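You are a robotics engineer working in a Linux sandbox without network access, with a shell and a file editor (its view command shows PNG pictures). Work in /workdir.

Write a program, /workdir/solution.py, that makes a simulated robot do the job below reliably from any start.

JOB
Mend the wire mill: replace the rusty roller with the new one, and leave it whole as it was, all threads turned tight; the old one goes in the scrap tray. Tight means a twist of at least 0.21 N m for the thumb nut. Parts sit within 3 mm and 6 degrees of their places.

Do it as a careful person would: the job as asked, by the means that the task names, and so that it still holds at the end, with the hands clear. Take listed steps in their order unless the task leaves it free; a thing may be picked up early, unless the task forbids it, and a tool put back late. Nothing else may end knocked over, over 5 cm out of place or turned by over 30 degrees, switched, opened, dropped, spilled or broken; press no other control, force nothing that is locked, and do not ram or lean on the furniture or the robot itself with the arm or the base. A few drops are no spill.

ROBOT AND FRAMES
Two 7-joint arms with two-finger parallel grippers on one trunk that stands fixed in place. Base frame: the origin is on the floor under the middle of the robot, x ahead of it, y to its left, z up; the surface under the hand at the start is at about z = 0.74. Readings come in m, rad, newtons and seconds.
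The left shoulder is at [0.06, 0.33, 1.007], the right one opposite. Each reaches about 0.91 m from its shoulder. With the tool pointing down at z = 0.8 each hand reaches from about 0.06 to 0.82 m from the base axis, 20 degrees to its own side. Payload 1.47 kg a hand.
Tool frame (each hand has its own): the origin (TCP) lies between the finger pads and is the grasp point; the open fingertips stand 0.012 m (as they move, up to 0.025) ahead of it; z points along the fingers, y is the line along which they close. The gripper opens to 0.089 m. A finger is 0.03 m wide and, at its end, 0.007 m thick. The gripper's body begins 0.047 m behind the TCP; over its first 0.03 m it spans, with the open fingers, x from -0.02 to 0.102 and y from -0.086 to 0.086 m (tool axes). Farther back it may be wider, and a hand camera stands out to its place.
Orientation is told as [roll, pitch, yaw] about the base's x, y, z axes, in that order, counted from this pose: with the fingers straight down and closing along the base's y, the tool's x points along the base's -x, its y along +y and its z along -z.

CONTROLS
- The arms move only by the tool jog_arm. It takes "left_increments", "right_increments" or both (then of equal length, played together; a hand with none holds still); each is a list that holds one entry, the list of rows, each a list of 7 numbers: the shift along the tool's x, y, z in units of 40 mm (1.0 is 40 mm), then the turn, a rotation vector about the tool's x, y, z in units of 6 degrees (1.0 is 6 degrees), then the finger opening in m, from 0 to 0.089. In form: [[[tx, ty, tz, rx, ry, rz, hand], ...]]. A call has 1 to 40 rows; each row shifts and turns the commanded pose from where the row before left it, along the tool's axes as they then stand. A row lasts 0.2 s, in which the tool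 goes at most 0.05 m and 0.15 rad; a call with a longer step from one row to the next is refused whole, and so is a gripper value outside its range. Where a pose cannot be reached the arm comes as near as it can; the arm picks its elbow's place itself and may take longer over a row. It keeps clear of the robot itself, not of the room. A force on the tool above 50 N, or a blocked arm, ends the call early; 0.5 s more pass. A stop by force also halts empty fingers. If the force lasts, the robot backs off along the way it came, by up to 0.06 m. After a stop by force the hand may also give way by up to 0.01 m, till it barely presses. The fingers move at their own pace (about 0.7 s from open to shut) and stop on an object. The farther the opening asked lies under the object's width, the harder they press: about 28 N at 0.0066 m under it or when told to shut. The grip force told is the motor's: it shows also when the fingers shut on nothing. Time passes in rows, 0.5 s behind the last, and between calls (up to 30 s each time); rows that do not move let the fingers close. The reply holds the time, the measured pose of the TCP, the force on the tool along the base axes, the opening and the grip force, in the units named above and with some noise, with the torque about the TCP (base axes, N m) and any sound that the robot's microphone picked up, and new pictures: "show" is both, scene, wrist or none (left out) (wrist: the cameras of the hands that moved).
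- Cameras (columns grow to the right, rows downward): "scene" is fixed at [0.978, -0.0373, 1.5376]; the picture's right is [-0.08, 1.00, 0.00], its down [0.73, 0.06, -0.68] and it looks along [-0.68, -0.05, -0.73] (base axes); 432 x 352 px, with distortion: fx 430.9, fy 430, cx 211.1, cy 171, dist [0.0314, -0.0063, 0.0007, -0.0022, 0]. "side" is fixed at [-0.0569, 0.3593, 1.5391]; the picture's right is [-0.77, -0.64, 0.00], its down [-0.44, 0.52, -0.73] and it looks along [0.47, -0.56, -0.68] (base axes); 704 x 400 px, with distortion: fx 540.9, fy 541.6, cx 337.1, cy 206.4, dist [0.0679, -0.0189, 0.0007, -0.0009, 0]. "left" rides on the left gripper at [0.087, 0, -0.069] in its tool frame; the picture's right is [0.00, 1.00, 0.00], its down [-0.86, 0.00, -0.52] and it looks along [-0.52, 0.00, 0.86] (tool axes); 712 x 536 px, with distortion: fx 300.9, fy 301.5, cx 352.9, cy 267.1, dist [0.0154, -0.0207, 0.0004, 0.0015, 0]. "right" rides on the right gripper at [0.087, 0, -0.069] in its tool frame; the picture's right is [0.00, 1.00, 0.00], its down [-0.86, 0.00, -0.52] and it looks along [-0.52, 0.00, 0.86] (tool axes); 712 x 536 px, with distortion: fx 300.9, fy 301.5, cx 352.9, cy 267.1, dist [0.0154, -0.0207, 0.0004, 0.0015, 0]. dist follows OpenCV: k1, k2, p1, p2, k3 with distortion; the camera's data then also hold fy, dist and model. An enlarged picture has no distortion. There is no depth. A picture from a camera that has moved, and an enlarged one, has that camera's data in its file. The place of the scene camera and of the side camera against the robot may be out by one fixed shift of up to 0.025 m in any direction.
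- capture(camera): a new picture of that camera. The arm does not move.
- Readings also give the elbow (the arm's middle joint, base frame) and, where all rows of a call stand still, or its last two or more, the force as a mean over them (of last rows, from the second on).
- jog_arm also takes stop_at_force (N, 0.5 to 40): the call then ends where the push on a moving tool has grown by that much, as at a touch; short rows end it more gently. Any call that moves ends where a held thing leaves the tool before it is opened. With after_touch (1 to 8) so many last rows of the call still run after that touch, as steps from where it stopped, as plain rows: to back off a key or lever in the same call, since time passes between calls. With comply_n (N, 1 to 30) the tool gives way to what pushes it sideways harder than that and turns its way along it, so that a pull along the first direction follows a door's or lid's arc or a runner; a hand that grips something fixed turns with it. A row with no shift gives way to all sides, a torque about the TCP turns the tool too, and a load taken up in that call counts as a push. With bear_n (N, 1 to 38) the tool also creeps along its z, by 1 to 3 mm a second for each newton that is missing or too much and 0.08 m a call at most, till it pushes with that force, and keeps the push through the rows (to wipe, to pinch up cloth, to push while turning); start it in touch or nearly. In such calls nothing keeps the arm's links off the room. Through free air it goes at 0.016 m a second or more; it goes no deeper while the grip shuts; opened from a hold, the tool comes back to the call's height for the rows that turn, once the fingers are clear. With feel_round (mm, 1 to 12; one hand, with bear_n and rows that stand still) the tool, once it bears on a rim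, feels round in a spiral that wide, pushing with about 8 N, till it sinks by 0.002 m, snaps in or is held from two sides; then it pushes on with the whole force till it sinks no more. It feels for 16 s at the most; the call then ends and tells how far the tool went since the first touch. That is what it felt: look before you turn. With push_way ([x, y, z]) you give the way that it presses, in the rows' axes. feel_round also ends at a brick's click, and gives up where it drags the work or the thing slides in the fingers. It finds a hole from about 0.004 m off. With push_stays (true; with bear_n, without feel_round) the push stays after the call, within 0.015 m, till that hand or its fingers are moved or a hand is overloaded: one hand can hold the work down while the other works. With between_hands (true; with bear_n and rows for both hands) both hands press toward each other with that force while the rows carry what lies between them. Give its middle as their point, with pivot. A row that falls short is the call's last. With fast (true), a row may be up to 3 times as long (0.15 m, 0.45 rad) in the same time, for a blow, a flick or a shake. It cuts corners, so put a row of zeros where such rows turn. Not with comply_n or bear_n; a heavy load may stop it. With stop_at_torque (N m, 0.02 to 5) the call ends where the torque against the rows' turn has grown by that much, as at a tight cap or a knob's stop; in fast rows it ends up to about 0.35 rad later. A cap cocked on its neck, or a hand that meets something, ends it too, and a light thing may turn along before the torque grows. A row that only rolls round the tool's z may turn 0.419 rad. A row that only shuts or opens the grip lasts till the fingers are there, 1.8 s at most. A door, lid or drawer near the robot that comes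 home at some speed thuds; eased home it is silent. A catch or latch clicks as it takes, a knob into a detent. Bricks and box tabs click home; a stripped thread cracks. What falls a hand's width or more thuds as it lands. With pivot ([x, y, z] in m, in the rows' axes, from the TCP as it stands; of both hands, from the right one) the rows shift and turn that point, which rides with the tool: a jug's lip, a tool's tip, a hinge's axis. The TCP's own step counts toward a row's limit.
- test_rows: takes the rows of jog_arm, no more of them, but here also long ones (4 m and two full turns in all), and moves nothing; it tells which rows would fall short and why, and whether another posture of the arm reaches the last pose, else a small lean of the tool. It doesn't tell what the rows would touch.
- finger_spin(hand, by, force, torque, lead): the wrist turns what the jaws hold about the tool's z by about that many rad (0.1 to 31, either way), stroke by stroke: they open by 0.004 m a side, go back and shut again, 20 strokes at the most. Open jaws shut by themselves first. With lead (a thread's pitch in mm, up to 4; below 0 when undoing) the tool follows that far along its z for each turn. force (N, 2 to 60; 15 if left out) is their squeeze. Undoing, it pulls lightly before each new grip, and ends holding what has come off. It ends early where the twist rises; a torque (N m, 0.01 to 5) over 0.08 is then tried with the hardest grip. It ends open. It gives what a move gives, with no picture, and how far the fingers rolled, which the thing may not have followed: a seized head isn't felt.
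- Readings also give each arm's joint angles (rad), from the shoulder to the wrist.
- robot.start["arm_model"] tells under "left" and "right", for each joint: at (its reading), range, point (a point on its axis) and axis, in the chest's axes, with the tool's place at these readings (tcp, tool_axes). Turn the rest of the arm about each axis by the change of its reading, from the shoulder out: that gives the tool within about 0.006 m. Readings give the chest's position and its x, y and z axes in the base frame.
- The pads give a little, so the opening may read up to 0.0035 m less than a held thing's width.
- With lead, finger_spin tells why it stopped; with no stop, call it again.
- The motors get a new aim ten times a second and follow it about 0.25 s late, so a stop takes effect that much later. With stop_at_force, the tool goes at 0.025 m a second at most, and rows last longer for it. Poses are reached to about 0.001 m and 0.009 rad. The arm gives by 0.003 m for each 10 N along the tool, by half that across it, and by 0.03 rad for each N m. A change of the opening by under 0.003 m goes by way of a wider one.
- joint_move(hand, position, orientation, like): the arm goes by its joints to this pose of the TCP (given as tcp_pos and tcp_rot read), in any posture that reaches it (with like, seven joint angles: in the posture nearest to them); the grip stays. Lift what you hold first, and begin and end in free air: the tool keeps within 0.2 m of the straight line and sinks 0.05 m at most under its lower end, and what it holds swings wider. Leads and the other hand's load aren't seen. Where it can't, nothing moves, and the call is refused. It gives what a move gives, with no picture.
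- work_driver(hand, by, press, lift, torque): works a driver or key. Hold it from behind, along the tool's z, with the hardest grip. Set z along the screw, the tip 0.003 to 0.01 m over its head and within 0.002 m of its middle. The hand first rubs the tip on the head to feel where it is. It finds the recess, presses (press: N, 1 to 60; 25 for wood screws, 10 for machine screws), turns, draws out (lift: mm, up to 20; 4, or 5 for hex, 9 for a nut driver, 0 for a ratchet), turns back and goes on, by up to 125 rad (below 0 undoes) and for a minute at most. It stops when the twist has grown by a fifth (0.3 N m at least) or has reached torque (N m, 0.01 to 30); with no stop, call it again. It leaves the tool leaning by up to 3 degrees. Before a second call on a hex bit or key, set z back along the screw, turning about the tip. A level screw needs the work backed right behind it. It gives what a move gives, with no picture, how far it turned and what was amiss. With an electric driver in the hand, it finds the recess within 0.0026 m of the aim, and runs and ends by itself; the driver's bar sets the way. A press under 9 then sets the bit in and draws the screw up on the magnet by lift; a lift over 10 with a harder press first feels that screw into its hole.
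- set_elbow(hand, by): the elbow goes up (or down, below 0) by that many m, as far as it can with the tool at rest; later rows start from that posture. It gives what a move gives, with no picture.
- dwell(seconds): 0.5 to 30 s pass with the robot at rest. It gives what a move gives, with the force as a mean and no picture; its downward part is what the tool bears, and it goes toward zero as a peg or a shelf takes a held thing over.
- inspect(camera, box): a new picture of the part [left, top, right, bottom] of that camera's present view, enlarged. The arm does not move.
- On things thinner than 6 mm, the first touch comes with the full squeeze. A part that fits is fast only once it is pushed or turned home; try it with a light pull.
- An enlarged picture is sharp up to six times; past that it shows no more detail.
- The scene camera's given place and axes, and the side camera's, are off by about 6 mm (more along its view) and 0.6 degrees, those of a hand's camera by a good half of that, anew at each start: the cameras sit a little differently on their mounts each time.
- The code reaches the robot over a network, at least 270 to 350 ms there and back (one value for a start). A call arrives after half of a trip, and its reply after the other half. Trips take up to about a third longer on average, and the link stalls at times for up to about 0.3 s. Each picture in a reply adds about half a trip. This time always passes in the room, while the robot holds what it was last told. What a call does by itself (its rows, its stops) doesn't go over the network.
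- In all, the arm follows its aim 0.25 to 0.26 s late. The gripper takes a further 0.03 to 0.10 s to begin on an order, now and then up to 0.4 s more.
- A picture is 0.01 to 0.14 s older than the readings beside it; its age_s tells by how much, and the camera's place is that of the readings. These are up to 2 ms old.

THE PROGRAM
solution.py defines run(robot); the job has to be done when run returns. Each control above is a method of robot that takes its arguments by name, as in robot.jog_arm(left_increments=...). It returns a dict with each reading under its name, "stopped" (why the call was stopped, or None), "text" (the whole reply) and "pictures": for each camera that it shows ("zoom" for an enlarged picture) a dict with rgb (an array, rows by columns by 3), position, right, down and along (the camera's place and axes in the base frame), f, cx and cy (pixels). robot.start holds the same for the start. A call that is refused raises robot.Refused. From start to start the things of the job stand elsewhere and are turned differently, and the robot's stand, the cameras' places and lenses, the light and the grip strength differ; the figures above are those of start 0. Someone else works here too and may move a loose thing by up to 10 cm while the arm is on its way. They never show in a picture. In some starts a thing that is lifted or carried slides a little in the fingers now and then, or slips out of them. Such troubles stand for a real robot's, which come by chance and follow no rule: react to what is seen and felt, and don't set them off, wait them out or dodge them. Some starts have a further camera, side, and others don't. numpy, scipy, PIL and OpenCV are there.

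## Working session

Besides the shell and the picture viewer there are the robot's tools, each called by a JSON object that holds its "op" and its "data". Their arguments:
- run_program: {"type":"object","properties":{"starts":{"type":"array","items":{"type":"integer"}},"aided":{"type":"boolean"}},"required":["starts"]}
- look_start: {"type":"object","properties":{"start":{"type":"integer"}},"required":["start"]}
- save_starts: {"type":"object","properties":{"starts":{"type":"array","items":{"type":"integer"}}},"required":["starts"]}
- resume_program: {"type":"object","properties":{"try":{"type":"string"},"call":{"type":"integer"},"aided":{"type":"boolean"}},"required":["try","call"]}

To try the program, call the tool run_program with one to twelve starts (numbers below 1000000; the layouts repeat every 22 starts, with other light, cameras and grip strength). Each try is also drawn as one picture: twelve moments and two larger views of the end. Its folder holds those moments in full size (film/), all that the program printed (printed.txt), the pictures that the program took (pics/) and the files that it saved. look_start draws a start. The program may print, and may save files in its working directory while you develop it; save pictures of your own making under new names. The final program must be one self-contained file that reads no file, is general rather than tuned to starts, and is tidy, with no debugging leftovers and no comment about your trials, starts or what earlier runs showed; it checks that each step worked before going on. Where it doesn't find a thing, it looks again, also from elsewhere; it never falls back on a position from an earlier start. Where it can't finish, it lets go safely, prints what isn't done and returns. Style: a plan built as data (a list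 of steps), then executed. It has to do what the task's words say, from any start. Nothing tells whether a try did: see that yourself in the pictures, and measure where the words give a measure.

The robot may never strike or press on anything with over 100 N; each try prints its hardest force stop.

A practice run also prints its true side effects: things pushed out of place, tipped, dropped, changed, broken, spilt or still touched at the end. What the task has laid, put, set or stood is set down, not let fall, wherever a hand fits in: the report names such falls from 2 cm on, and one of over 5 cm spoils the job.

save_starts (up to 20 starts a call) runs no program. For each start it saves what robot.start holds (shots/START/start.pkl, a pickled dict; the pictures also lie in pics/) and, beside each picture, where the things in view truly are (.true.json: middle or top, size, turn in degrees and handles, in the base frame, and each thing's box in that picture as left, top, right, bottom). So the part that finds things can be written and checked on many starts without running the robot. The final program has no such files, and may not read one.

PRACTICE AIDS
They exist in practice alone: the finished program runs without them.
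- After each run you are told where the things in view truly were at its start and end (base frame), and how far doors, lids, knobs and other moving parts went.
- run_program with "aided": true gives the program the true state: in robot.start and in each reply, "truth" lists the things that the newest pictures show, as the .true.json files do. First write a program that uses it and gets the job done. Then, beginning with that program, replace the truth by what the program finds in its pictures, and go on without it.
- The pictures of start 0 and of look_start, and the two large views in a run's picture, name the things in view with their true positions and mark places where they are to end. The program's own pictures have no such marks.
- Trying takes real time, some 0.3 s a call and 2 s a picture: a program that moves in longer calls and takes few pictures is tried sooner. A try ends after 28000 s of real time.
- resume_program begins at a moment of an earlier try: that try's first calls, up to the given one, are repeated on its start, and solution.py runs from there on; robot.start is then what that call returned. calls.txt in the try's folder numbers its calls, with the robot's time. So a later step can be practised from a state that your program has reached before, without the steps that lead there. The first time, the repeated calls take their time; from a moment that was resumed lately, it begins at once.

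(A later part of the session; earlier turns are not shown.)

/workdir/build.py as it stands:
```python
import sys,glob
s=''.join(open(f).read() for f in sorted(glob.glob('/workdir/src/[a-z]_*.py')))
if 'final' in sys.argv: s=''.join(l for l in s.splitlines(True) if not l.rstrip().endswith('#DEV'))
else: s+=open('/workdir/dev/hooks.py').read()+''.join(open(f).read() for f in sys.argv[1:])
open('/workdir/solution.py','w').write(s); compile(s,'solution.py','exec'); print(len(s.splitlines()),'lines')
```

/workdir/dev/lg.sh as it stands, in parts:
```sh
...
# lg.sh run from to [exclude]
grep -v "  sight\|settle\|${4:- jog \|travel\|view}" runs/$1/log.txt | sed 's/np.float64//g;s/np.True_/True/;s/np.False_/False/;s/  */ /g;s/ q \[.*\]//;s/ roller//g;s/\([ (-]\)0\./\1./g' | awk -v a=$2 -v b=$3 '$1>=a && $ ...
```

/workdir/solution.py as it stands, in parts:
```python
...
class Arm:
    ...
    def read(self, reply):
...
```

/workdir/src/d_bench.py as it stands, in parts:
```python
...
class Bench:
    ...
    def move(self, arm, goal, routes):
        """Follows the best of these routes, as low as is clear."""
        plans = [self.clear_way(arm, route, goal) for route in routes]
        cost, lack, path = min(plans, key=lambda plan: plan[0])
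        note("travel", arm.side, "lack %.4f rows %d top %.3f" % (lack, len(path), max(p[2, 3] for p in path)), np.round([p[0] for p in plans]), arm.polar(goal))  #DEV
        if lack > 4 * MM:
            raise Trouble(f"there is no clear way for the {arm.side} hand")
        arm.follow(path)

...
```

```bash
cd /workdir && grep -n "truth" runs/028_start56/log.txt | grep -i "nut" | sed 's/np.float64//g' | awk -F: '$1<2900' | cut -c1-150 | tail -24; sed -n 60,290p src/b_vision.py
```

```text
1951: 770.0 #349       truth thumb nut (0.468, -0.049, 0.912) -23.0 180
1967: 779.6 #357       truth thumb nut (0.555, 0.275, 0.748) 107.0 0
1968: 779.6 #357       truth thumb nut (0.468, -0.048, 0.912) -23.0 180
1985: 790.5 #366       truth thumb nut (0.469, -0.049, 0.912) -23.0 180
2004: 813.3 #376       truth thumb nut (0.555, 0.275, 0.748) 107.0 0
2005: 813.3 #376       truth thumb nut (0.47, -0.049, 0.914) -24.0 180
2021: 823.0 #384       truth thumb nut (0.469, -0.049, 0.912) -23.0 180
2034: 829.6 #389       truth thumb nut (0.555, 0.275, 0.748) 107.0 0
2035: 829.6 #389       truth thumb nut (0.468, -0.048, 0.912) -23.0 179
2050: 838.3 #396       truth thumb nut (0.468, -0.048, 0.913) -23.0 180
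2073: 858.7 #407       truth thumb nut (0.555, 0.275, 0.748) 107.0 0
2074: 858.7 #407       truth thumb nut (0.343, -0.023, 0.793) 144.0 178
2087: 868.5 #413       truth thumb nut (0.345, -0.024, 0.748) 144.0 180
2104: 885.8 #418       truth thumb nut (0.555, 0.275, 0.748) 107.0 0
2657: 941.3 #434       truth thumb nut (0.345, -0.024, 0.749) 144.0 180
2666: 947.0 #436       truth thumb nut (0.301, -0.012, 0.796) 54.0 91
2680: 956.9 #443       truth thumb nut (0.555, 0.275, 0.748) 107.0 0
2681: 956.9 #443       truth thumb nut (0.301, -0.01, 0.755) 50.0 90
2762: 975.1 #451       truth thumb nut (0.301, -0.01, 0.755) 49.0 90
2771: 981.2 #453       truth thumb nut (0.555, 0.275, 0.748) 107.0 0
2772: 981.2 #453       truth thumb nut (0.299, 0.005, 0.79) -19.0 0
2786: 991.2 #460       truth thumb nut (0.298, 0.005, 0.748) -19.0 0
2848: 999.9 #463       truth thumb nut (0.555, 0.275, 0.748) 107.0 0
2868:1017.4 #472       truth thumb nut (0.297, 0.005, 0.748) -25.0 0


class View:
    """A picture of a hand camera. Its mount corrects the camera pose that the robot reports."""

    def __init__(self, picture, mount, hand):
        self.rgb, self.mount, self.hand = picture["rgb"], mount, hand
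        axes = np.c_[picture["right"], picture["down"], picture["along"]]
        self.reported = twist([*picture["position"], *Rotation.from_matrix(axes).as_rotvec()])
        self.focal = np.array([picture["f"], picture.get("fy", picture["f"])])
        self.middle = np.array([picture["cx"], picture["cy"]])
        self.distortion = picture.get("dist", np.zeros(5))
        self.kept = np.ones(self.rgb.shape[:2], np.float32)     # 0 where edges are rubbed out

    @property
    def camera(self):
        return self.reported @ twist(self.mount)

    @cached_property
    def colours(self):
        return colour_maps(self.rgb)

    @cached_property
    def slopes(self):
        """The structure tensor (xx, xy, yy) of the picture's colours."""
        image = cv2.GaussianBlur(np.sqrt(self.rgb.astype(np.float32) / 255), (0, 0), 0.7)
        dy, dx = np.gradient(image, axis=(0, 1))
        return np.dstack([(dx * dx).sum(axis=2), (dx * dy).sum(axis=2), (dy * dy).sum(axis=2)])

    def pixels(self, local):
        """Projects points given in the camera's frame."""
        x, y = local[:, :2].T / np.maximum(local[:, 2], 0.001)
        k1, k2, p1, p2, k3 = self.distortion
        r2 = np.minimum(x * x + y * y, 2.5)
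        gain = 1 + r2 * (k1 + r2 * (k2 + r2 * k3))
        return self.middle + self.focal * np.c_[x * gain + 2 * p1 * x * y + p2 * (r2 + 2 * x * x),
                                                y * gain + 2 * p2 * x * y + p1 * (r2 + 2 * y * y)]

    def project(self, points, blockers):
        """The pixels of points in the base frame, and which of the points are in plain view.

        Blockers are (pose, solids) pairs that may stand in the way, as the own hand does.
        """
        camera = self.camera
        pixels = self.pixels(apply(inv(camera), points))
        size = np.array(self.rgb.shape[1::-1])
        shown = ((pixels > 3) & (pixels < size - 4)).all(axis=1)
        for frame, solids in [self.hand, *blockers]:
            to_local = inv(frame)
            eye = apply(to_local, camera[:3, 3])
            shown[shown] = ~hidden(solids, apply(to_local, points[shown]), eye)
        return pixels, shown

    def outline(self, solids, frame, blockers):
        """The visible edges, and how each moves across itself with the pose and the mount."""
        to_camera = inv(self.camera) @ frame
        eye = inv(to_camera)[:3, 3]
        edges = [solid.edges(eye) for solid in solids]
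        weights = np.repeat([solid.weight for solid in solids], [len(rows) for rows in edges])
        points, ways = np.concatenate(edges).transpose(1, 0, 2)
        placed = apply(frame, points)
        off_table = placed[:, 2] > TABLE_HEIGHT + 2.5 * MM
        clear = np.flatnonzero(off_table & ~hidden(solids, points, eye))
        pixels, shown = self.project(placed[clear], blockers)
        points, ways, weights = (values[clear[shown]] for values in (points, ways, weights))
        pixels = pixels[shown]
        local = apply(to_camera, points)
        rates = np.dstack([self.pixels(local + step) - pixels for step in np.eye(3) * 1e-6]) * 1e6
        normals = normals_of(np.einsum("nij,nj->ni", rates, ways @ to_camera[:3, :3].T))
        rate = np.einsum("ni,nij->nj", normals, rates)
        own_rate = rate @ to_camera[:3, :3]
        return Outline(pixels, normals, weights, np.c_[own_rate, np.cross(points, own_rate)],
                       -np.c_[rate, np.cross(local, rate)], shown.sum() / max(len(shown), 1))

    def without(self, bodies):
        """A copy of the view with the edges of these (pose, solids) pairs rubbed out."""
        view = copy.copy(self)
        view.kept = np.ones_like(self.kept)
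        for k, (frame, solids) in enumerate(bodies):
            outline = self.outline(solids, frame, bodies[:k] + bodies[k + 1:])
            lengths = 2.5 * MM * norm(outline.by_pose[:, :3], axis=1)
            along = normals_of(outline.normals) * lengths[:, None]
            strokes = np.stack([outline.pixels - along, outline.pixels + along], axis=1)
            cv2.polylines(view.kept, np.rint(strokes).astype(np.int32), False, 0, 2)
        view.slopes = self.slopes * view.kept[..., None]
        return view

    def contrast(self, outline, offsets):
        """The strength of edges that run along the outline, at these offsets across it."""
        pixels = outline.pixels[:, None] + offsets[:, None] * outline.normals[:, None]
        return edge_strength(sample(self.slopes, pixels), outline.normals[:, None])

    def nearest_edges(self, outline, reach):
        """The offset of the clearest edge near each outline point, and the weight it deserves."""
        offsets = np.arange(-reach - 0.5, reach + 0.6, 0.5)
        strength = self.contrast(outline, offsets)
        left, middle, right = strength[:, :-2], strength[:, 1:-1], strength[:, 2:]
        peaks = middle * (middle >= np.maximum(left, right))
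        best = (peaks * np.exp(-(offsets[1:-1] / reach) ** 2)).argmax(axis=1)
        at = np.arange(len(best)), best
        bend = np.minimum(left[at] - 2 * middle[at] + right[at], -1e-6)
        found = offsets[best + 1] + np.clip(0.25 * (left[at] - right[at]) / bend, -0.5, 0.5)
        return found, ramp(peaks[at], 0.008, 0.03) / (1 + (2 * found / reach) ** 2)

    def vote(self, outline, spread):
        """Of many pose changes within the spread, the one that lays the outline on most edges."""
        trials, skip = TRIALS * spread, len(outline.pixels) // 400 + 1
        shifts = outline.by_pose[::skip].astype(np.float32) @ trials.T.astype(np.float32)
        reach = int(min(np.abs(shifts).max(), 90)) + 1
        strength = self.contrast(outline, np.arange(-reach, reach + 1.0))[::skip]
        strength = cv2.GaussianBlur(strength / (strength + 0.04), (0, 1), 0.5 + shifts.std() / 5,
                                    sigmaY=0.1)
        rows = np.repeat(np.arange(len(shifts), dtype=np.float32)[:, None], len(trials), axis=1)
        votes = cv2.remap(strength, shifts + reach, rows, cv2.INTER_NEAREST,
                          borderMode=cv2.BORDER_REPLICATE)
        return trials[(outline.weights[::skip] @ votes).argmax()]

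    def fit(self, solids, frame, spread, blockers):
        """Moves a pose, by about the spread in each of its own axes, onto the picture's edges."""
        moved = np.zeros(6)
        for scale, reach in ((1, 0), (0.45, 0), (0.2, 0), (0, 3), (0, 2), (0, 2)):
            outline = self.outline(solids, frame, blockers)
            if len(outline.pixels) < 15:
                return UNSEEN
            if scale:
                step = self.vote(outline, spread * scale)
            else:
                found, weight = self.nearest_edges(outline, reach)
                step = solve(outline.by_pose, found, weight, moved, spread / 2)
            frame, moved = frame @ twist(step), moved + step
        millimetre = np.median(norm(outline.by_pose[:, :3], axis=1)) * MM
        if millimetre > reach:
            _, weight = self.nearest_edges(outline, millimetre)
        kept = sample(self.kept, outline.pixels[None])[0] ** 2 + 1e-6
        return Sighting(np.average(weight, weights=kept * outline.weights)
                        * ramp(outline.share * kept.mean(), 0.15, 0.5), frame)

    def likeness(self, shape, frame, blockers):
        """How well the colours at a pose agree with a shape's patches: 1 at best."""
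        if lean(frame) > 20 * DEG:
            frame = facing(frame, self.camera[:3, 3])
        colours, weights, points = zip(*shape.patches)
        seen = self.project(apply(frame, np.concatenate(points) * MM), blockers)
        ends = np.cumsum([len(patch) for patch in points])[:-1]
        by_patch = [np.split(values, ends) for values in seen]
        total = most = 0.0
        for colour, weight, pixels, shown in zip(colours, weights, *by_patch):
            total += weight * (sample(self.colours[colour], pixels[None])[0] * shown).mean()
            most += max(weight, 0) * max(shown.mean(), 0.5)
        return total / most

    def sweep(self, shape, centre, radius, blockers, terrain, count, floor=TABLE_HEIGHT):
        """The free poses on a level, near a place, where a shape's patches and lines fit best."""
        height = floor + shape.rest
        size = max(np.abs(points[:, :2]).max() for _, _, points in shape.patches) * MM
        cell = max(2.5 * MM, size / 30, radius / 130)
        pad = int(1.5 * size / cell)
        width = 2 * int(radius / cell) + 1
        knots = (width + 2 * pad) // 4 + 1
        corner = centre - (width // 2 + pad) * cell
        plane = corner + (grid(range(knots), range(knots)) * 4 + 1.5) * cell
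        blur = max(1.0, 0.5 * cell * self.focal[0] / (self.camera[2, 3] - height))
        slopes = cv2.GaussianBlur(self.slopes, (0, 0), blur)

        @lru_cache(maxsize=None)
        def seen_at(level):
            points = np.c_[plane, np.full(len(plane), height + level * MM)]
            pixels, shown = self.project(points, blockers)
            shown &= terrain.heights(points) < floor + 6 * MM
            coarse = np.c_[pixels, shown].reshape(knots, knots, 3).astype(np.float32)
            fine = cv2.resize(coarse, None, fx=4, fy=4)
            return fine[..., :2], fine[..., 2], np.gradient(fine[..., :2], axis=(0, 1))

        @lru_cache(maxsize=None)
        def layer(cue, level):
            pixels, shown, (along_x, along_y) = seen_at(level)
            if cue in self.colours:
                values = sample(self.colours[cue], pixels)
            else:
                normals = normals_of(math.cos(cue * DEG) * along_x + math.sin(cue * DEG) * along_y)
                values = ramp(edge_strength(sample(slopes, pixels), normals), 0.003, 0.03)
            return cv2.GaussianBlur((values * shown).astype(np.float32), (0, 0), 0.6)

        yaws = np.arange(0, 360 // shape.order, 5)
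        scores = np.zeros((len(yaws), width, width), np.float32)
        for score, yaw in zip(scores, yaws):
            lines = [(15 * round((way + yaw) / 15) % 180, *rest) for way, *rest in shape.lines]
            for cue, weight, points in shape.patches + lines:
                cells = np.rint(apply(pose(yaw=yaw * DEG), points)[:, :2] * MM / cell).astype(int)
                for (i, j), z in zip(cells + pad, points[:, 2]):
                    values = layer(cue, round(z))[i:i + width, j:j + width]
                    cv2.scaleAdd(values, weight / len(points), score, score)
        poses = []
        for _ in range(count):
            k, i, j = np.unravel_index(scores.argmax(), scores.shape)
            place = corner + np.array([i + pad, j + pad]) * cell
            poses.append(pose((*place, height), yaws[k] * DEG))
            alike = np.abs(wrap((yaws - yaws[k]) * DEG * shape.order)) < 25 * DEG * shape.order
            scores[alike, max(i - 5, 0):i + 6, max(j - 5, 0):j + 6] = -9
        return poses


def solve(rates, found, weight, moved, leeway):
    """The least-squares step onto the found edges; leeway limits how far it strays in all."""
    stiffness = 2 / np.maximum(leeway, 1e-7)
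    weight = np.sqrt(weight)
    return np.linalg.lstsq(np.r_[rates * weight[:, None], np.diag(stiffness)],
                           np.r_[found * weight, -moved * stiffness], rcond=None)[0]


def spread(x=0.0, y=0.0, z=0.0, roll=0.0, pitch=0.0, yaw=0.0):
    """How far a pose may be off along (mm) and about (degrees) its own axes."""
    return np.r_[np.array([x, y, z]) * MM, np.array([roll, pitch, yaw]) * DEG]


def turned(leeway, frame):
    """A spread, told in the axes of a pose instead of those that the pose is given in."""
    return (leeway.reshape(2, 3) @ np.abs(frame[:3, :3])).ravel()


def levelled(leeway, frame):
    """A spread given along, across and over a pose on the table, told in the pose's own axes."""
    return turned(leeway, spun(frame, -heading(frame)))


def best(sightings):
    return max(sightings, key=lambda sighting: sighting.score, default=UNSEEN)
```

```bash
cd /workdir && grep -n "truth\|DROPP\|=====" runs/028_start56/log.txt | grep -i "nut\|DROPP\|=====" | sed 's/np.float64//g' | awk -F: '$1<1830' | cut -c1-120 | tail -32; cat dev/replay.py | head -40
```

```text
4:   0.0 #0       truth thumb nut (0.47, 0.109, 0.885) -90.0 0
5:   0.0 #0       truth thumb nut (0.47, -0.049, 0.885) -90.0 0
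8:   0.0 #0 ===== find the mill, the scrap tray and the new roller
71:  29.5 #10 ===== unscrew the crank-side nut
134: 141.2 #53       truth thumb nut (0.359, 0.035, 0.789) 6.0 0
147: 150.5 #59       truth thumb nut (0.47, 0.109, 0.885) -90.0 0
148: 150.5 #59       truth thumb nut (0.359, 0.035, 0.748) 5.0 0
151: 150.5 #59 ===== unscrew the other nut
206: 241.4 #94       truth thumb nut (0.553, 0.275, 0.79) 108.0 1
219: 250.8 #100       truth thumb nut (0.555, 0.275, 0.748) 107.0 0
220: 250.8 #100       truth thumb nut (0.359, 0.035, 0.748) 5.0 0
223: 250.8 #100 ===== lift off the bridge
264: 283.8 #116 ===== take out the grooved roller
321: 317.7 #136 ===== lay the rusty roller in the scrap tray
370: 354.6 #155 ===== put in the new roller
391: 370.9 #162 DROPPED new roller [0.4534, 0.0551, 0.9318]
394: 377.4 #163 ===== put in the new roller
401: 383.6 #167       truth thumb nut (0.266, 0.042, 0.748) 135.0 180
623: 404.3 #170       truth thumb nut (0.555, 0.275, 0.748) 107.0 0
1297: 471.8 #180 ===== put in the new roller
1641: 548.5 #211 ===== put back the grooved roller
1699: 584.4 #231 ===== put back the bridge
1755: 624.3 #257 ===== screw on the crank-side nut
1794: 653.5 #270       truth thumb nut (0.467, -0.05, 0.912) -23.0 180
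1811: 674.1 #278       truth thumb nut (0.469, -0.049, 0.912) -23.0 180
"""rebuilds the bench's state at a saved view of a run"""
import os,sys; sys.path.insert(0,'/workdir/dev'); os.environ['MODS']='abcde'
exec(open('/workdir/dev/common.py').read())
QUIET=[True]
def note(*a):
    if not QUIET[0] and (QUIET[0] is not None or 'sight' not in a[0]): print(*a)
def note_view(*a): pass
def note_map(*a): pass
exec('def describe'+open('/workdir/dev/hooks.py').read().split('def describe')[1].split('def _truth')[0])
class R:
    def __init__(s): s.start=start(0)
_c={}
def load(run):
    if run not in _c:
        V=pickle.load(open(f'/workdir/runs/{run}/views.pkl','rb')); pics=sorted(glob.glob(f'/workdir/runs/{run}/pics/*.json'),key=lambda p:int(os.path.basename(p).split('_')[0]))
        pics=[p for p in pics if not os.path.basename(p).startswith('000') and 'true' not in p]; assert len(pics)==len(V),(len(pics),len(V))
        for v,p in zip(V,pics): v['path']=p.replace('.json','.png')
        _c[run]=V
    return _c[run]
def state(run,k):
    v=load(run)[k]; job=Job(R()); view=file_view(v['path'],round(v['width']*1e3),v['mount']); view.hand=(v['tool'],view.hand[1])
    for n,(P,m,f) in v['things'].items(): t=job.things[n]; t.pose,t.mounted,t.fell_at=P,m,f
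    arm=[a for a in job.arms if a.side==v['side']][0]; arm.tool=v['tool']; arm.load=v['load'] and job.things[v['load']]; arm.hold=v['hold']; job.busy=job.fitter=arm
    return job,view,v
TN={'bridge':'mill bridge','crank-side nut':'thumb nut','other nut':'thumb nut'}
def truths(v,name): return [t for t in v['truth'] or [] if t['name']==TN.get(name,name)]
```

```bash
cd /workdir && cat src/a_shapes.py; sed -n 1,60p src/b_vision.py
```

```text
"""Mend the wire mill: swap the rusty roller for the new one and screw the mill together again.

The hand cameras find the things by fitting their known shapes to the pictures. PLAN, at the
end of the file, lists the steps of the job; each is checked, and tried again if it failed.
"""
import copy
import math
from collections import namedtuple
from functools import cached_property, lru_cache, partial
from itertools import chain, compress, islice, product

import cv2
import numpy as np
from numpy.linalg import inv, norm
from scipy.ndimage import map_coordinates, maximum_filter1d
from scipy.spatial import ConvexHull
from scipy.spatial.transform import Rotation

MM = 0.001
DEG = np.pi / 180
TURN = 2 * np.pi
TABLE_HEIGHT = 0.74


class Trouble(Exception):
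    """A step did not work out."""


class Missing(Trouble):
    """A thing was not to be seen from any side."""


# ------------------------------------------------------------------ poses (4 x 4 matrices)

def pose(place=(0, 0, 0), yaw=0.0):
    return twist([*place, 0, 0, yaw])


def tilt(roll=0.0, pitch=0.0):
    return twist([0, 0, 0, roll, pitch, 0])


def twist(step):
    """The pose with this shift and this rotation vector."""
    result = np.eye(4)
    result[:3, :3] = Rotation.from_rotvec(step[3:]).as_matrix()
    result[:3, 3] = step[:3]
    return result


def untwist(frame):
    return np.r_[frame[:3, 3], Rotation.from_matrix(frame[:3, :3]).as_rotvec()]


def apply(frame, points):
    return np.asarray(points) @ frame[:3, :3].T + frame[:3, 3]


def raised(frame, height):
    return pose((0, 0, height)) @ frame


def spun(frame, angle):
    """A pose turned about the vertical through its own origin."""
    return pose(frame[:3, 3], angle) @ pose(-frame[:3, 3]) @ frame


def righted(frame, up):
    """A pose turned the shortest way, till this direction of its own points straight up."""
    axis = np.cross(up, frame[2, :3])
    angle = np.arctan2(norm(axis), frame[2, :3] @ up)
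    return frame @ twist([0, 0, 0, *axis / np.sinc(angle / np.pi)])


def heading(frame):
    if abs(frame[2, 0]) > 0.9:
        return np.arctan2(-frame[0, 1], frame[1, 1])
    return np.arctan2(frame[1, 0], frame[0, 0])


def facing(frame, point):
    """A pose rolled about its x till its z is nearest to a point."""
    _, y, z = apply(inv(frame), point)
    return frame @ tilt(np.arctan2(-y, z))


def lean(frame):
    """The angle between the frame's z and the vertical."""
    return np.arccos(np.clip(frame[2, 2], -1, 1))


def apart(a, b):
    """The level distance between two poses."""
    return norm(a[:2, 3] - b[:2, 3])


def distance(a, b):
    """How far two poses differ, with a degree counting as about a millimetre."""
    change = untwist(inv(a) @ b)
    return max(norm(change[:3]), 0.06 * norm(change[3:]))


def wrap(angle):
    return (angle + np.pi) % TURN - np.pi


def grid(*axes):
    return np.array(list(product(*[np.atleast_1d(axis) for axis in axes])), float)


def ring(radius, z, count=12):
    angle = np.arange(count) * TURN / count
    return np.c_[radius * np.cos(angle), radius * np.sin(angle), np.full(count, z)]


# ------------------------------------------------------------------ shapes (sizes in mm)

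class Solid:
    """A box, or a cylinder along one of the axes.

    A hollow one only shows its rims. The weight is what its edges count for in a picture.
    """

    def __init__(self, x, y, z, axis=None, bevel=1.0, hollow=False, weight=1.0):
        low, high = np.sort([x, y, z], axis=1).T * MM
        self.centre, self.half = (low + high) / 2, (high - low) / 2
        self.axis, self.bevel, self.hollow, self.weight = axis, bevel * MM, hollow, weight

    def shifted(self, offset):
        spans = (self.centre + offset + np.outer([-1, 1], self.half)).T / MM
        return Solid(*spans, self.axis, self.bevel / MM, self.hollow)

    @cached_property
    def skin(self):
        """Points all over the surface."""
        spacing = max(7 * MM, self.half.max() / 12)
        unit = grid(*[np.linspace(-1, 1, int(2 * h / spacing) + 2) for h in self.half])
        unit = unit[np.abs(unit).max(axis=1) == 1]
        if self.axis is not None:
            across = np.arange(3) != self.axis
            unit[:, across] /= np.maximum(norm(unit[:, across], axis=1), 1)[:, None]
        return self.centre + unit * self.half

    def distance(self, points):
        """How far points are outside the solid; below zero inside."""
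        over = np.abs(points - self.centre) - self.half
        if self.axis is not None:
            across = np.arange(3) != self.axis
            radial = norm((points - self.centre)[:, across], axis=1) - self.half[across][0]
            over = np.c_[over[:, self.axis], radial]
        return norm(np.maximum(over, 0), axis=1) + np.minimum(over.max(axis=1), 0)

    def hides(self, points, eye):
        """Whether the line of sight from each point to the eye passes through the solid."""
        half = (self.half - (0.6 if self.axis is None else 0.3) * MM)[:, None]
        start, way = (points - self.centre).T.copy(), (eye - points + 1e-9).T.copy()
        a, b = (-half - start) / way, (half - start) / way
        enter, leave = np.minimum(a, b).max(axis=0), np.maximum(a, b).min(axis=0)
        if self.axis is not None:
            across = np.arange(3) != self.axis
            start, way = start[across], way[across]
            square, mixed = (way * way).sum(axis=0), (start * way).sum(axis=0)
            root = mixed ** 2 - square * ((start * start).sum(axis=0) - half[across][0] ** 2)
            root = np.sqrt(np.maximum(root, 0))
            enter = np.maximum(enter, (-mixed - root) / square)
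            leave = np.minimum(leave, (-mixed + root) / square)
        return (leave > np.maximum(enter, 0)) & (enter < 1)

    def edges(self, eye):
        """Points on the edges that face the eye, with the directions of these edges."""
        found = [np.zeros((0, 2, 3))]
        for a in range(3) if self.axis is None else [self.axis]:
            order = [a, (a + 1) % 3, (a + 2) % 3]
            half, sight = self.half[order].tolist(), (eye - self.centre)[order].tolist()
            count = min(int(half[0] / (2 * MM)) + 2, 24)
            rows = [(half[0] * (1.7 * k / (count - 1) - 0.85), y, z, 1, 0, 0)
                    for y, z in self.corners(half[1:], sight[1:]) for k in range(count)]
            if self.axis is not None:
                count, radius = int(half[1] / MM) + 14, half[1]
                angles = [k * TURN / count for k in range(count)]
                circle = [(math.cos(angle), math.sin(angle)) for angle in angles]
                rows += [(end, y * radius, z * radius, 0, -z, y)
                         for end in (-half[0], half[0]) for y, z in circle
                         if sight[0] / end > 1 or y * sight[1] + z * sight[2] > radius]
            found.append(np.reshape(rows, (-1, 2, 3))[:, :, np.argsort(order)])
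        return np.concatenate(found) + [self.centre, (0, 0, 0)]

    def corners(self, half, sight):
        """Where the edges along one axis cross the section across it, as seen from a point."""
        if self.axis is not None:
            radius, far = half[0], math.hypot(*sight)
            if far <= radius or self.hollow:
                return []
            middle, wide = math.atan2(sight[1], sight[0]), math.acos(radius / far)
            return [(radius * math.cos(angle), radius * math.sin(angle))
                    for angle in (middle - wide, middle + wide)]
        found = []
        for out_y, out_z in product((-1, 1), repeat=2):
            y, z = out_y * (half[0] - self.bevel), out_z * (half[1] - self.bevel)
            view_y, view_z = sight[0] - y, sight[1] - z
            faces = (out_y * view_y > 0) + (out_z * view_z > 0)
            if faces == 1:
                side = view_y * out_z - view_z * out_y
                out_y, out_z = -view_z * side, view_y * side
            if faces:
                scale = self.bevel / math.hypot(out_y, out_z)
                found.append((y + scale * out_y, z + scale * out_z))
        return found


def hidden(solids, points, eye):
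    """Which of the points are hidden from the eye by any of the solids."""
    result = np.zeros(len(points), bool)
    if len(points):
        low, high = points.min(axis=0), points.max(axis=0)
        centres = np.array([solid.centre for solid in solids]) - (low + high) / 2
        reaches = np.array([solid.half for solid in solids]) + (high - low) / 2
        bounds = np.array([centres - reaches, centres + reaches]) / (eye - (low + high) / 2 + 1e-9)
        near = bounds.max(axis=0).min(axis=1) > np.maximum(bounds.min(axis=0).max(axis=1), 0)
        for solid in compress(solids, near):
            if not solid.hollow:
                result |= solid.hides(points, eye)
    return result


def box(half_x, half_y, z, bevel=1.0):
    return Solid((-half_x, half_x), (-half_y, half_y), z, bevel=bevel)


def post(x, y, z, radius, hollow=False):
    return Solid((x - radius, x + radius), (y - radius, y + radius), z, axis=2, hollow=hollow)


def shaft(x, z, radius, weight=1.0):
    return Solid(x, (-radius, radius), (z - radius, z + radius), axis=0, weight=weight)


def mirrored(make):
    return [solid for side in (-1, 1) for solid in make(side)]


def hull(points):
    return points[ConvexHull(points).vertices]


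class Shape:
    """Solids, and what tells them in a picture.

    Patches are (colour, weight, points); a weight below zero asks for any other colour. Lines are
    (direction, weight, points), and help where glare bleaches the colours. Order is that of the
    shape's symmetry about z.
    """

    def __init__(self, solids, patches, lines=(), order=1):
        self.solids, self.patches, self.lines, self.order = solids, patches, lines, order
        self.symmetries = [pose(yaw=k * TURN / order) for k in range(order)]
        self.skin = np.concatenate([solid.skin for solid in solids])
        self.hull = hull(self.skin)
        self.rest = -self.hull[:, 2].min()
        self.stills = np.array([[0.0, 0.0, 1.0]])

    def bottom(self, frame):
        return apply(frame, self.hull)[:, 2].min()

    def resting(self, frame, level=TABLE_HEIGHT):
        """A pose let down till the shape touches a level surface."""
        return raised(frame, level - self.bottom(frame))

    def lying(self, frame):
        """The nearest pose in which the shape lies still on the table."""
        return self.resting(righted(frame, max(self.stills, key=lambda up: up @ frame[2, :3])))


class PartShape(Shape):
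    """The shape of a loose part.

    Spans are the ways across it, from finger to finger, and each passes through its core line.
    Shifts move a grip off the middle. Lies are the (roll, pitch) in which it may be let go: from
    those up to 60 degrees it settles the right way up, in the others it stays. Rolls are the ways
    up in which it is looked for after a fall. A part that flips looks the same upside down.
    """

    def __init__(self, solids, patches, lines, spans, core, shifts, lies, rolls,
                 order=1, flips=False):
        super().__init__(solids, patches, lines, order)
        self.symmetries += [tilt(np.pi)] * flips
        self.spans, self.core, self.shifts = (np.array(v) * MM for v in (spans, core, shifts))
        lies = [tilt(roll * DEG, pitch * DEG) for roll, pitch in lies]
        self.ups = np.array([(lie @ turn)[2, :3] for lie in lies for turn in self.symmetries])
        self.leans = np.repeat([lean(lie) for lie in lies], len(self.symmetries))
        self.stills = self.ups[(self.leans == 0) | (self.leans > 61 * DEG)]
        self.rolls = rolls

    def plain(self, frame):
        """Of the poses that look alike, the one that leans least; a nut's has its x level."""
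        if self is NUT and lean(frame) > DEG:
            return frame @ pose(yaw=np.arctan2(-frame[2, 0], frame[2, 1]))
        alike = [frame @ turn for turn in self.symmetries]
        return min(alike, key=lambda same: round(lean(same), 3))


STUD_X, STUD_TOP, THREAD_PITCH = 79, 146, 1.25 * MM

# The mill's origin is on the table between its studs, and its x points to the crank.
MILL = Shape(
    [box(99.3, 50, (0, 14), 2), box(37, 20.5, (0, 46), 2), shaft((104, 151), 28, 8.6)]
    + mirrored(lambda s: [
        Solid((s * 36.7, s * 53), (-28, 28), (0, 60)),
        Solid((s * 36.7, s * 53), (-28, -12.2), (0, 114), bevel=1.5),
        Solid((s * 36.7, s * 53), (12.2, 28), (0, 114), bevel=1.5),
        post(s * STUD_X, 0, (0, 124), 8.9), post(s * STUD_X, 0, (124, STUD_TOP - 0.5), 3.4),
        post(s * 82, -36, (0, 15), 7), post(s * 82, 36, (0, 15), 7)]),
    [("blue", 1, grid((-93, -65, -30, 0, 30, 65, 93), (-43, 43), 14)),
     ("blue", 1, grid((-54, -36, -18, 0, 18, 36, 54), (-10, 10), 136)),
     ("blue", -1, np.r_[grid((-90, -45, 0, 45, 90), (-64, 64), 0),
                        grid((-113, 113), (-40, 40), 0)]),
     ("blue", -1, grid((-87, -71, 71, 87), (-7, 7), 153)),
     ("dark", 0.6, grid((118, 130, 142), (-3, 3), 34)),
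     ("dark", -0.6, grid((-118, -130, -142), (-3, 3), 34))])

TRAY = Shape(
    [box(84, 46, (0, 4))] + mirrored(lambda s: [
        Solid((-80, 80), (s * 44.5, s * 47.5), (0, 24), bevel=0.5),
        Solid((s * 82, s * 85), (-42, 42), (0, 24), bevel=0.5)]),
    [("red", 1, grid(np.linspace(-75, 75, 6), (-38, 0, 38), 20)),
     ("red", -1, np.r_[grid((-60, 0, 60), (-60, 60), 20), grid((-97, 97), (-25, 25), 20)])],
    order=2)

# The leaflet's face leans back; as an obstacle it counts as a flight of steps.
LEAFLET_LEAN = 27 * DEG


def on_leaflet(across, up):
    x, slant = grid(across, up).T
    return np.c_[x, slant * np.sin(LEAFLET_LEAN) - 94.5, slant * np.cos(LEAFLET_LEAN)]


LEAFLET_STEPS = (0, 5, 11, 18, 27, 38, 50, 65, 80, 100, 120, 145, 170, 195, 220, 245, 275)
LEAFLET = Shape(
    [Solid((-220, 220), (low * np.tan(LEAFLET_LEAN) - 95, 100), (low, high))
     for low, high in zip(LEAFLET_STEPS, LEAFLET_STEPS[1:])],
    [("blue", 1, np.r_[on_leaflet((-172, -150), (180, 195)), on_leaflet((-55, -25), (45, 80)),
                       on_leaflet((68, 110, 155), (48, 87))]),
     ("grey", 1, np.r_[on_leaflet(np.linspace(-198, 198, 7), (12, 135, 288)),
                       on_leaflet((-200, 45, 200), (40, 70, 100))]),
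     ("blue", -1, np.r_[on_leaflet((-200, -108, 45, 185), (50, 90)),
                        on_leaflet((-160, -30, 110), (15, 135))]),
     ("grey", -0.5, grid(np.linspace(-190, 190, 7), -108, 0))])
LEAFLET_FOOT = Shape(
    LEAFLET.solids[:1],
    [("grey", 1, on_leaflet(np.linspace(-195, 195, 27), (2, 5, 9))),
     ("grey", -1, grid(np.linspace(-195, 195, 27), (-96.5, -99.5, -103.5), 0))])

BRIDGE = PartShape(
    [box(94.7, 16, (-6, 6), 0.5)] + mirrored(lambda s: [
        Solid((s * 38, s * 52), (-9, 9), (-10, -6)), post(s * STUD_X, 0, (5, 6), 5, hollow=True)]),
    [("blue", 1, grid((-89, -60, -30, 0, 30, 60, 89), (-11, -4, 4, 11), 6)),
     ("blue", -1, np.r_[grid((-80, -40, 0, 40, 80), (-28, 28), 0), grid((-106, 106), (-8, 8), 0)])],
    [(0, 1, grid(np.linspace(-85, 85, 7), (-16, 16), 3)), (90, 0.5, grid((-95, 95), (-8, 8), 3))],
    spans=[(0, 32, 0), (0, -32, 0), (0, 0, 12), (0, 0, -12)],
    core=grid(range(-60, 61, 3), 0, (-3, 3)),
    shifts=(0, -12, 12, -24, 24), order=2, rolls=(0, 90, 180, -90),
    lies=[(0, 0), (15, 0), (30, 0), (45, 0), (58, 0), (0, 90), (90, 0), (180, 0)])

# The nut's origin is the middle of its head.
NUT = PartShape(
    [post(0, 0, (-5.8, 5.8), 15.5), post(0, 0, (-11, -5.8), 8.9),
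     post(0, 0, (5, 5.8), 4.3, hollow=True), post(0, 0, (-11, -10.2), 4.3, hollow=True)],
    [("brass", 1, ring(10.5, 5.8)), ("brass", -1, ring(26, 5.8))],
    [(90 + 30 * k, 0.25, point[None]) for k, point in enumerate(ring(15.5, 5.8))],
    spans=ring(31, 0), core=grid(0, 0, (-4, 0, 4)),
    shifts=(0, -4, 4, -8, 8), order=12, rolls=(0, 90, 180),
    lies=[(0, 0), (15, 0), (30, 0), (45, 0), (90, 0), (180, 0)])


def roller(barrel):
    """A roller has its origin in the middle of its barrel, and its x points to its gear."""
    return PartShape(
        [shaft((-35.4, 35.4), 0, 14.9), shaft((-55.4, -53), 0, 5.9), shaft((55.7, 64), 0, 15, 3)]
        + mirrored(lambda s: [
            Solid((s * 36.8, s * 53), (-11, 11), (-15.3, 15.3), bevel=1.5, weight=3)]),
        [(barrel, 1, grid((-26, -13, 0, 13, 26), (-7, 0, 7), 15)),
         ("brass", 0.6, grid((-48, -42, 42, 48), (-6, 0, 6), 15)),
         ("brass", -0.6, np.r_[grid((-45, 45), (-33, 33), 8), grid((-74, 76), (-6, 6), 8)]),
         ("dark", 0.4, grid((59, 62), (-8, 0, 8), 15)),
         ("dark", -0.4, grid((-59, -62), (-8, 0, 8), 15))],
        [(90, 2, grid((-53, -37, 37, 53), (-6, 0, 6), 15)),
         (0, 1, grid((-48, -42, 42, 48), (-11, 11), 15)),
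         (0, 1, grid((-26, -13, 0, 13, 26), (-15.5, 15.5), 0)),
         (90, 0.5, grid(64, (-9, 0, 9), 8)),
         (90, -1, grid((-20, -10, 0, 10, 20), (-6, 6), 15))],
        spans=np.roll(ring(30, 0, 24), 1, axis=1), core=grid(range(-33, 34, 3), 0, 0),
        shifts=(0, -10, 10, -18, 18), flips=True, rolls=(0, 75, -75),
        lies=[(roll, 0) for roll in (0, -10, 10, -20, 20, -27, 27, -34, 34, -73, 73, 90)])


FINGER_TIP = 24.6 * MM                  # ahead of the tool, when the fingers grip a part
PALM = [box(38, 50, (-230, -47)), Solid((-65, 0), (-35, 35), (-150, -90))]
CAMERA = Solid((20, 115), (-18, 18), (-130, -58))


@lru_cache(maxsize=None)
def gripper(opening):
    """The hand's solids in its tool frame, with the fingers this many mm apart."""
    gap = opening / 2
    tip = 55 * np.sqrt(1 - ((opening - 18) / 110) ** 2) - 30
    return PALM + mirrored(lambda s: [
        Solid((-16, 16), (s * gap, s * (gap + 8)), (tip - 15, tip)),
        Solid((-16, 16), (s * gap, s * (gap + 14)), (tip - 35, tip - 15)),
        Solid((-16, 16), (s * gap, s * (gap + 28)), (tip - 50, tip - 35)),
        Solid((-16, 16), (s * gap, s * (gap + 42)), (-100, tip - 50))])


@lru_cache(maxsize=None)
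def hand_skin(opening):
    """Points on the hand, its camera and its wrist, and on the fingertips as they close."""
    gap = round(opening / MM) / 2
    solids = gripper(2 * gap) + [CAMERA, post(0, 0, (-300, -205), 115)] + mirrored(lambda s: [
        Solid((-16, 16), (s * (gap - 6), s * gap), (15, FINGER_TIP / MM))])
    return np.concatenate([solid.skin for solid in solids])


@lru_cache(maxsize=None)
def hand_hull(opening):
    return hull(hand_skin(opening))


class Thing:
    """Something on the table: its shape, where it is, and for a part its seat in the mill."""

    def __init__(self, name, shape, seat=None):
        self.name, self.shape = name, shape
        self.seat = None if seat is None else pose(np.array(seat) * MM)
        self.pose = None
        self.mounted = False
        self.fell_at = None             # where it left the fingers, till it is laid down again
        self.height = 0.0               # of a nut on its stud, over its seat

    def lose(self, last_place):
        self.pose, self.mounted, self.fell_at = None, False, last_place[:2, 3]


class Terrain:
    """How high the things stand, as a map of the space in front of the robot."""

    CELL, CORNER, CELLS = 2 * MM, np.array([0.0, -0.9]), (600, 900)

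    def __init__(self, things):
        self.maps = {0: np.full(self.CELLS[::-1], TABLE_HEIGHT, np.float32)}
        skins = [apply(thing.pose, solid.skin) for thing in things for solid in thing.shape.solids]
        for skin in sorted(skins, key=lambda skin: skin[:, 2].max()):
            cv2.fillConvexPoly(self.maps[0], cv2.convexHull(self.cells(skin)), skin[:, 2].max())

    def cells(self, points):
        cells = np.rint((points[:, :2] - self.CORNER) / self.CELL).astype(np.int32)
        return np.clip(cells, 0, np.array(self.CELLS, np.int32) - 1)

    def heights(self, points, margin=0.0):
        """The height of the highest thing within a margin round each point."""
        reach = round(margin / self.CELL)
        if reach not in self.maps:
            disc = cv2.getStructuringElement(cv2.MORPH_ELLIPSE, (2 * reach + 1,) * 2)
            self.maps[reach] = cv2.dilate(self.maps[0], disc)
        x, y = self.cells(points).T
        return self.maps[reach][y, x]

    def headroom(self, frame, skin, margin, floor=TABLE_HEIGHT):
        """How far a body can sink from a pose, keeping a margin on all sides."""
        points = apply(frame, skin)
        return (points[:, 2] - np.maximum(self.heights(points, margin), floor)).min()


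# ------------------------------------------------------------------ pictures

Sighting = namedtuple("Sighting", "score pose")
Outline = namedtuple("Outline", "pixels normals weights by_pose by_mount share")
UNSEEN = Sighting(0.0, None)
TRIALS = np.random.default_rng(0).uniform(-1, 1, (1500, 6))


def ramp(values, low, high):
    return np.clip((values - low) / (high - low), 0, 1)


def sample(image, pixels):
    """Interpolates an image at a two-dimensional array of pixel positions."""
    return cv2.remap(image, pixels.astype(np.float32), None, cv2.INTER_LINEAR,
                     borderMode=cv2.BORDER_REPLICATE)


def edge_strength(slopes, normals):
    """By how much a picture changes more across lines with these normals than along them."""
    xx, xy, yy = np.moveaxis(slopes, -1, 0)
    nx, ny = np.moveaxis(normals, -1, 0)
    across = np.maximum(xx * nx * nx + 2 * xy * nx * ny + yy * ny * ny, 0)
    return np.maximum(np.sqrt(across) - np.sqrt(np.maximum(xx + yy - across, 0)), 0)


def normals_of(tangents):
    x, y = np.moveaxis(tangents, -1, 0)
    length = np.hypot(x, y) + 1e-9
    return np.stack([-y / length, x / length], axis=-1)


def colour_maps(rgb):
    """How well each pixel fits each named colour, judged against the wood around it."""
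    r, g, b = np.log(cv2.GaussianBlur(rgb.astype(np.float32), (0, 0), 0.8) + 8).transpose(2, 0, 1)
    warmth, redness, light = r - b, r - 2 * g + b, (r + g + b) / 3
    wood = (warmth > -0.05) & (warmth < 1) & (redness < 0.12) & (light > np.median(light) - 0.5)

    def over_wood(values):
        usual = np.median(values[wood]) if wood.any() else np.median(values)
        coarse = np.where(wood, values - usual, 0)[::4, ::4]
        coarse = cv2.medianBlur(np.clip(128 + 100 * coarse, 0, 255).astype(np.uint8), 35)
        local = (cv2.resize(coarse, values.shape[::-1]).astype(np.float32) - 128) / 100
        return values - usual - local

    warmer, redder, lighter = over_wood(warmth), over_wood(redness), over_wood(light)
    blue, red = ramp(-warmth, 0.15, 0.35), ramp(redder, 0.15, 0.35)
    dark = ramp(-lighter, 0.5, 1.1) * ramp(-warmer, -0.1, 0.1) * ramp(warmth, -0.7, -0.4)
    brass = ramp(warmer, 0.08, 0.3) * ramp(-redder, -0.1, 0.05)
    gleam = ramp(r - r.max(), -0.09, -0.03) * ramp(lighter, 0.03, 0.15)
    pale = ramp(lighter, 0.2, 0.4) * ramp(warmer, -0.2, -0.08)
    grey = np.maximum(ramp(-warmer, 0.03, 0.15), ramp(-warmth, -0.2, -0.1))
    return {"blue": blue, "red": red,
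            "dark": cv2.morphologyEx(dark, cv2.MORPH_CLOSE, np.ones((5, 5))),
            "brass": np.max([brass, gleam, pale], axis=0),
            "rust": ramp(warmer, 0.1, 0.3) * ramp(redder, 0.0, 0.12),
            "grey": grey * (1 - blue) * (1 - dark)}
```

```bash
cd /workdir && rm -rf src_v5 && cp -r src src_v5 && python3 build.py final && grep -n "note\|DEV\|describe\|pickle\|open(" solution.py | head; awk 'length>100' solution.py | wc -l; python3 -m pyflakes solution.py 2>&1 | head; python3 - <<'E'
import ast,re,collections
src=open('/workdir/solution.py').read(); t=ast.parse(src)
names=collections.Counter(re.findall(r'[A-Za-z_]\w*',src))
defs=[n.name for n in ast.walk(t) if isinstance(n,(ast.FunctionDef,ast.ClassDef))]
defs+=[x.id for n in t.body if isinstance(n,ast.Assign) for tg in n.targets for x in ast.walk(tg) if isinstance(x,ast.Name)]
defs+=[a.asname or a.name for n in t.body if isinstance(n,(ast.Import,ast.ImportFrom)) for a in n.names]
print('unused:',[d for d in set(defs) if names[d]<2])
# unused locals
for f in ast.walk(t):
    if isinstance(f,ast.FunctionDef):
        st={x.id for x in ast.walk(f) if isinstance(x,ast.Name) and isinstance(x.ctx,ast.Store)}|{a.arg for a in f.args.args}
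        ld={x.id for x in ast.walk(f) if isinstance(x,ast.Name) and isinstance(x.ctx,ast.Load)}
        u=st-ld-{'_','self'}
        if u: print(f.name,u)
E
```

```text
2140 lines
1805:        """Puts down what a hand still holds, or notes that it has lost it."""
0
python3.13: No module named pyflakes
unused: []
move {'cost'}
```

```bash
cd /workdir && sed -i 's/        cost, lack, path = min(plans, key=lambda plan: plan\[0\])/        _, lack, path = min(plans, key=lambda plan: plan[0])/' src/d_bench.py && python3 build.py final && md5sum solution.py && cp solution.py dev/final_a.py
```

```text
2140 lines
56667f01bcabaeb48a0974c35a5205f6  solution.py
```

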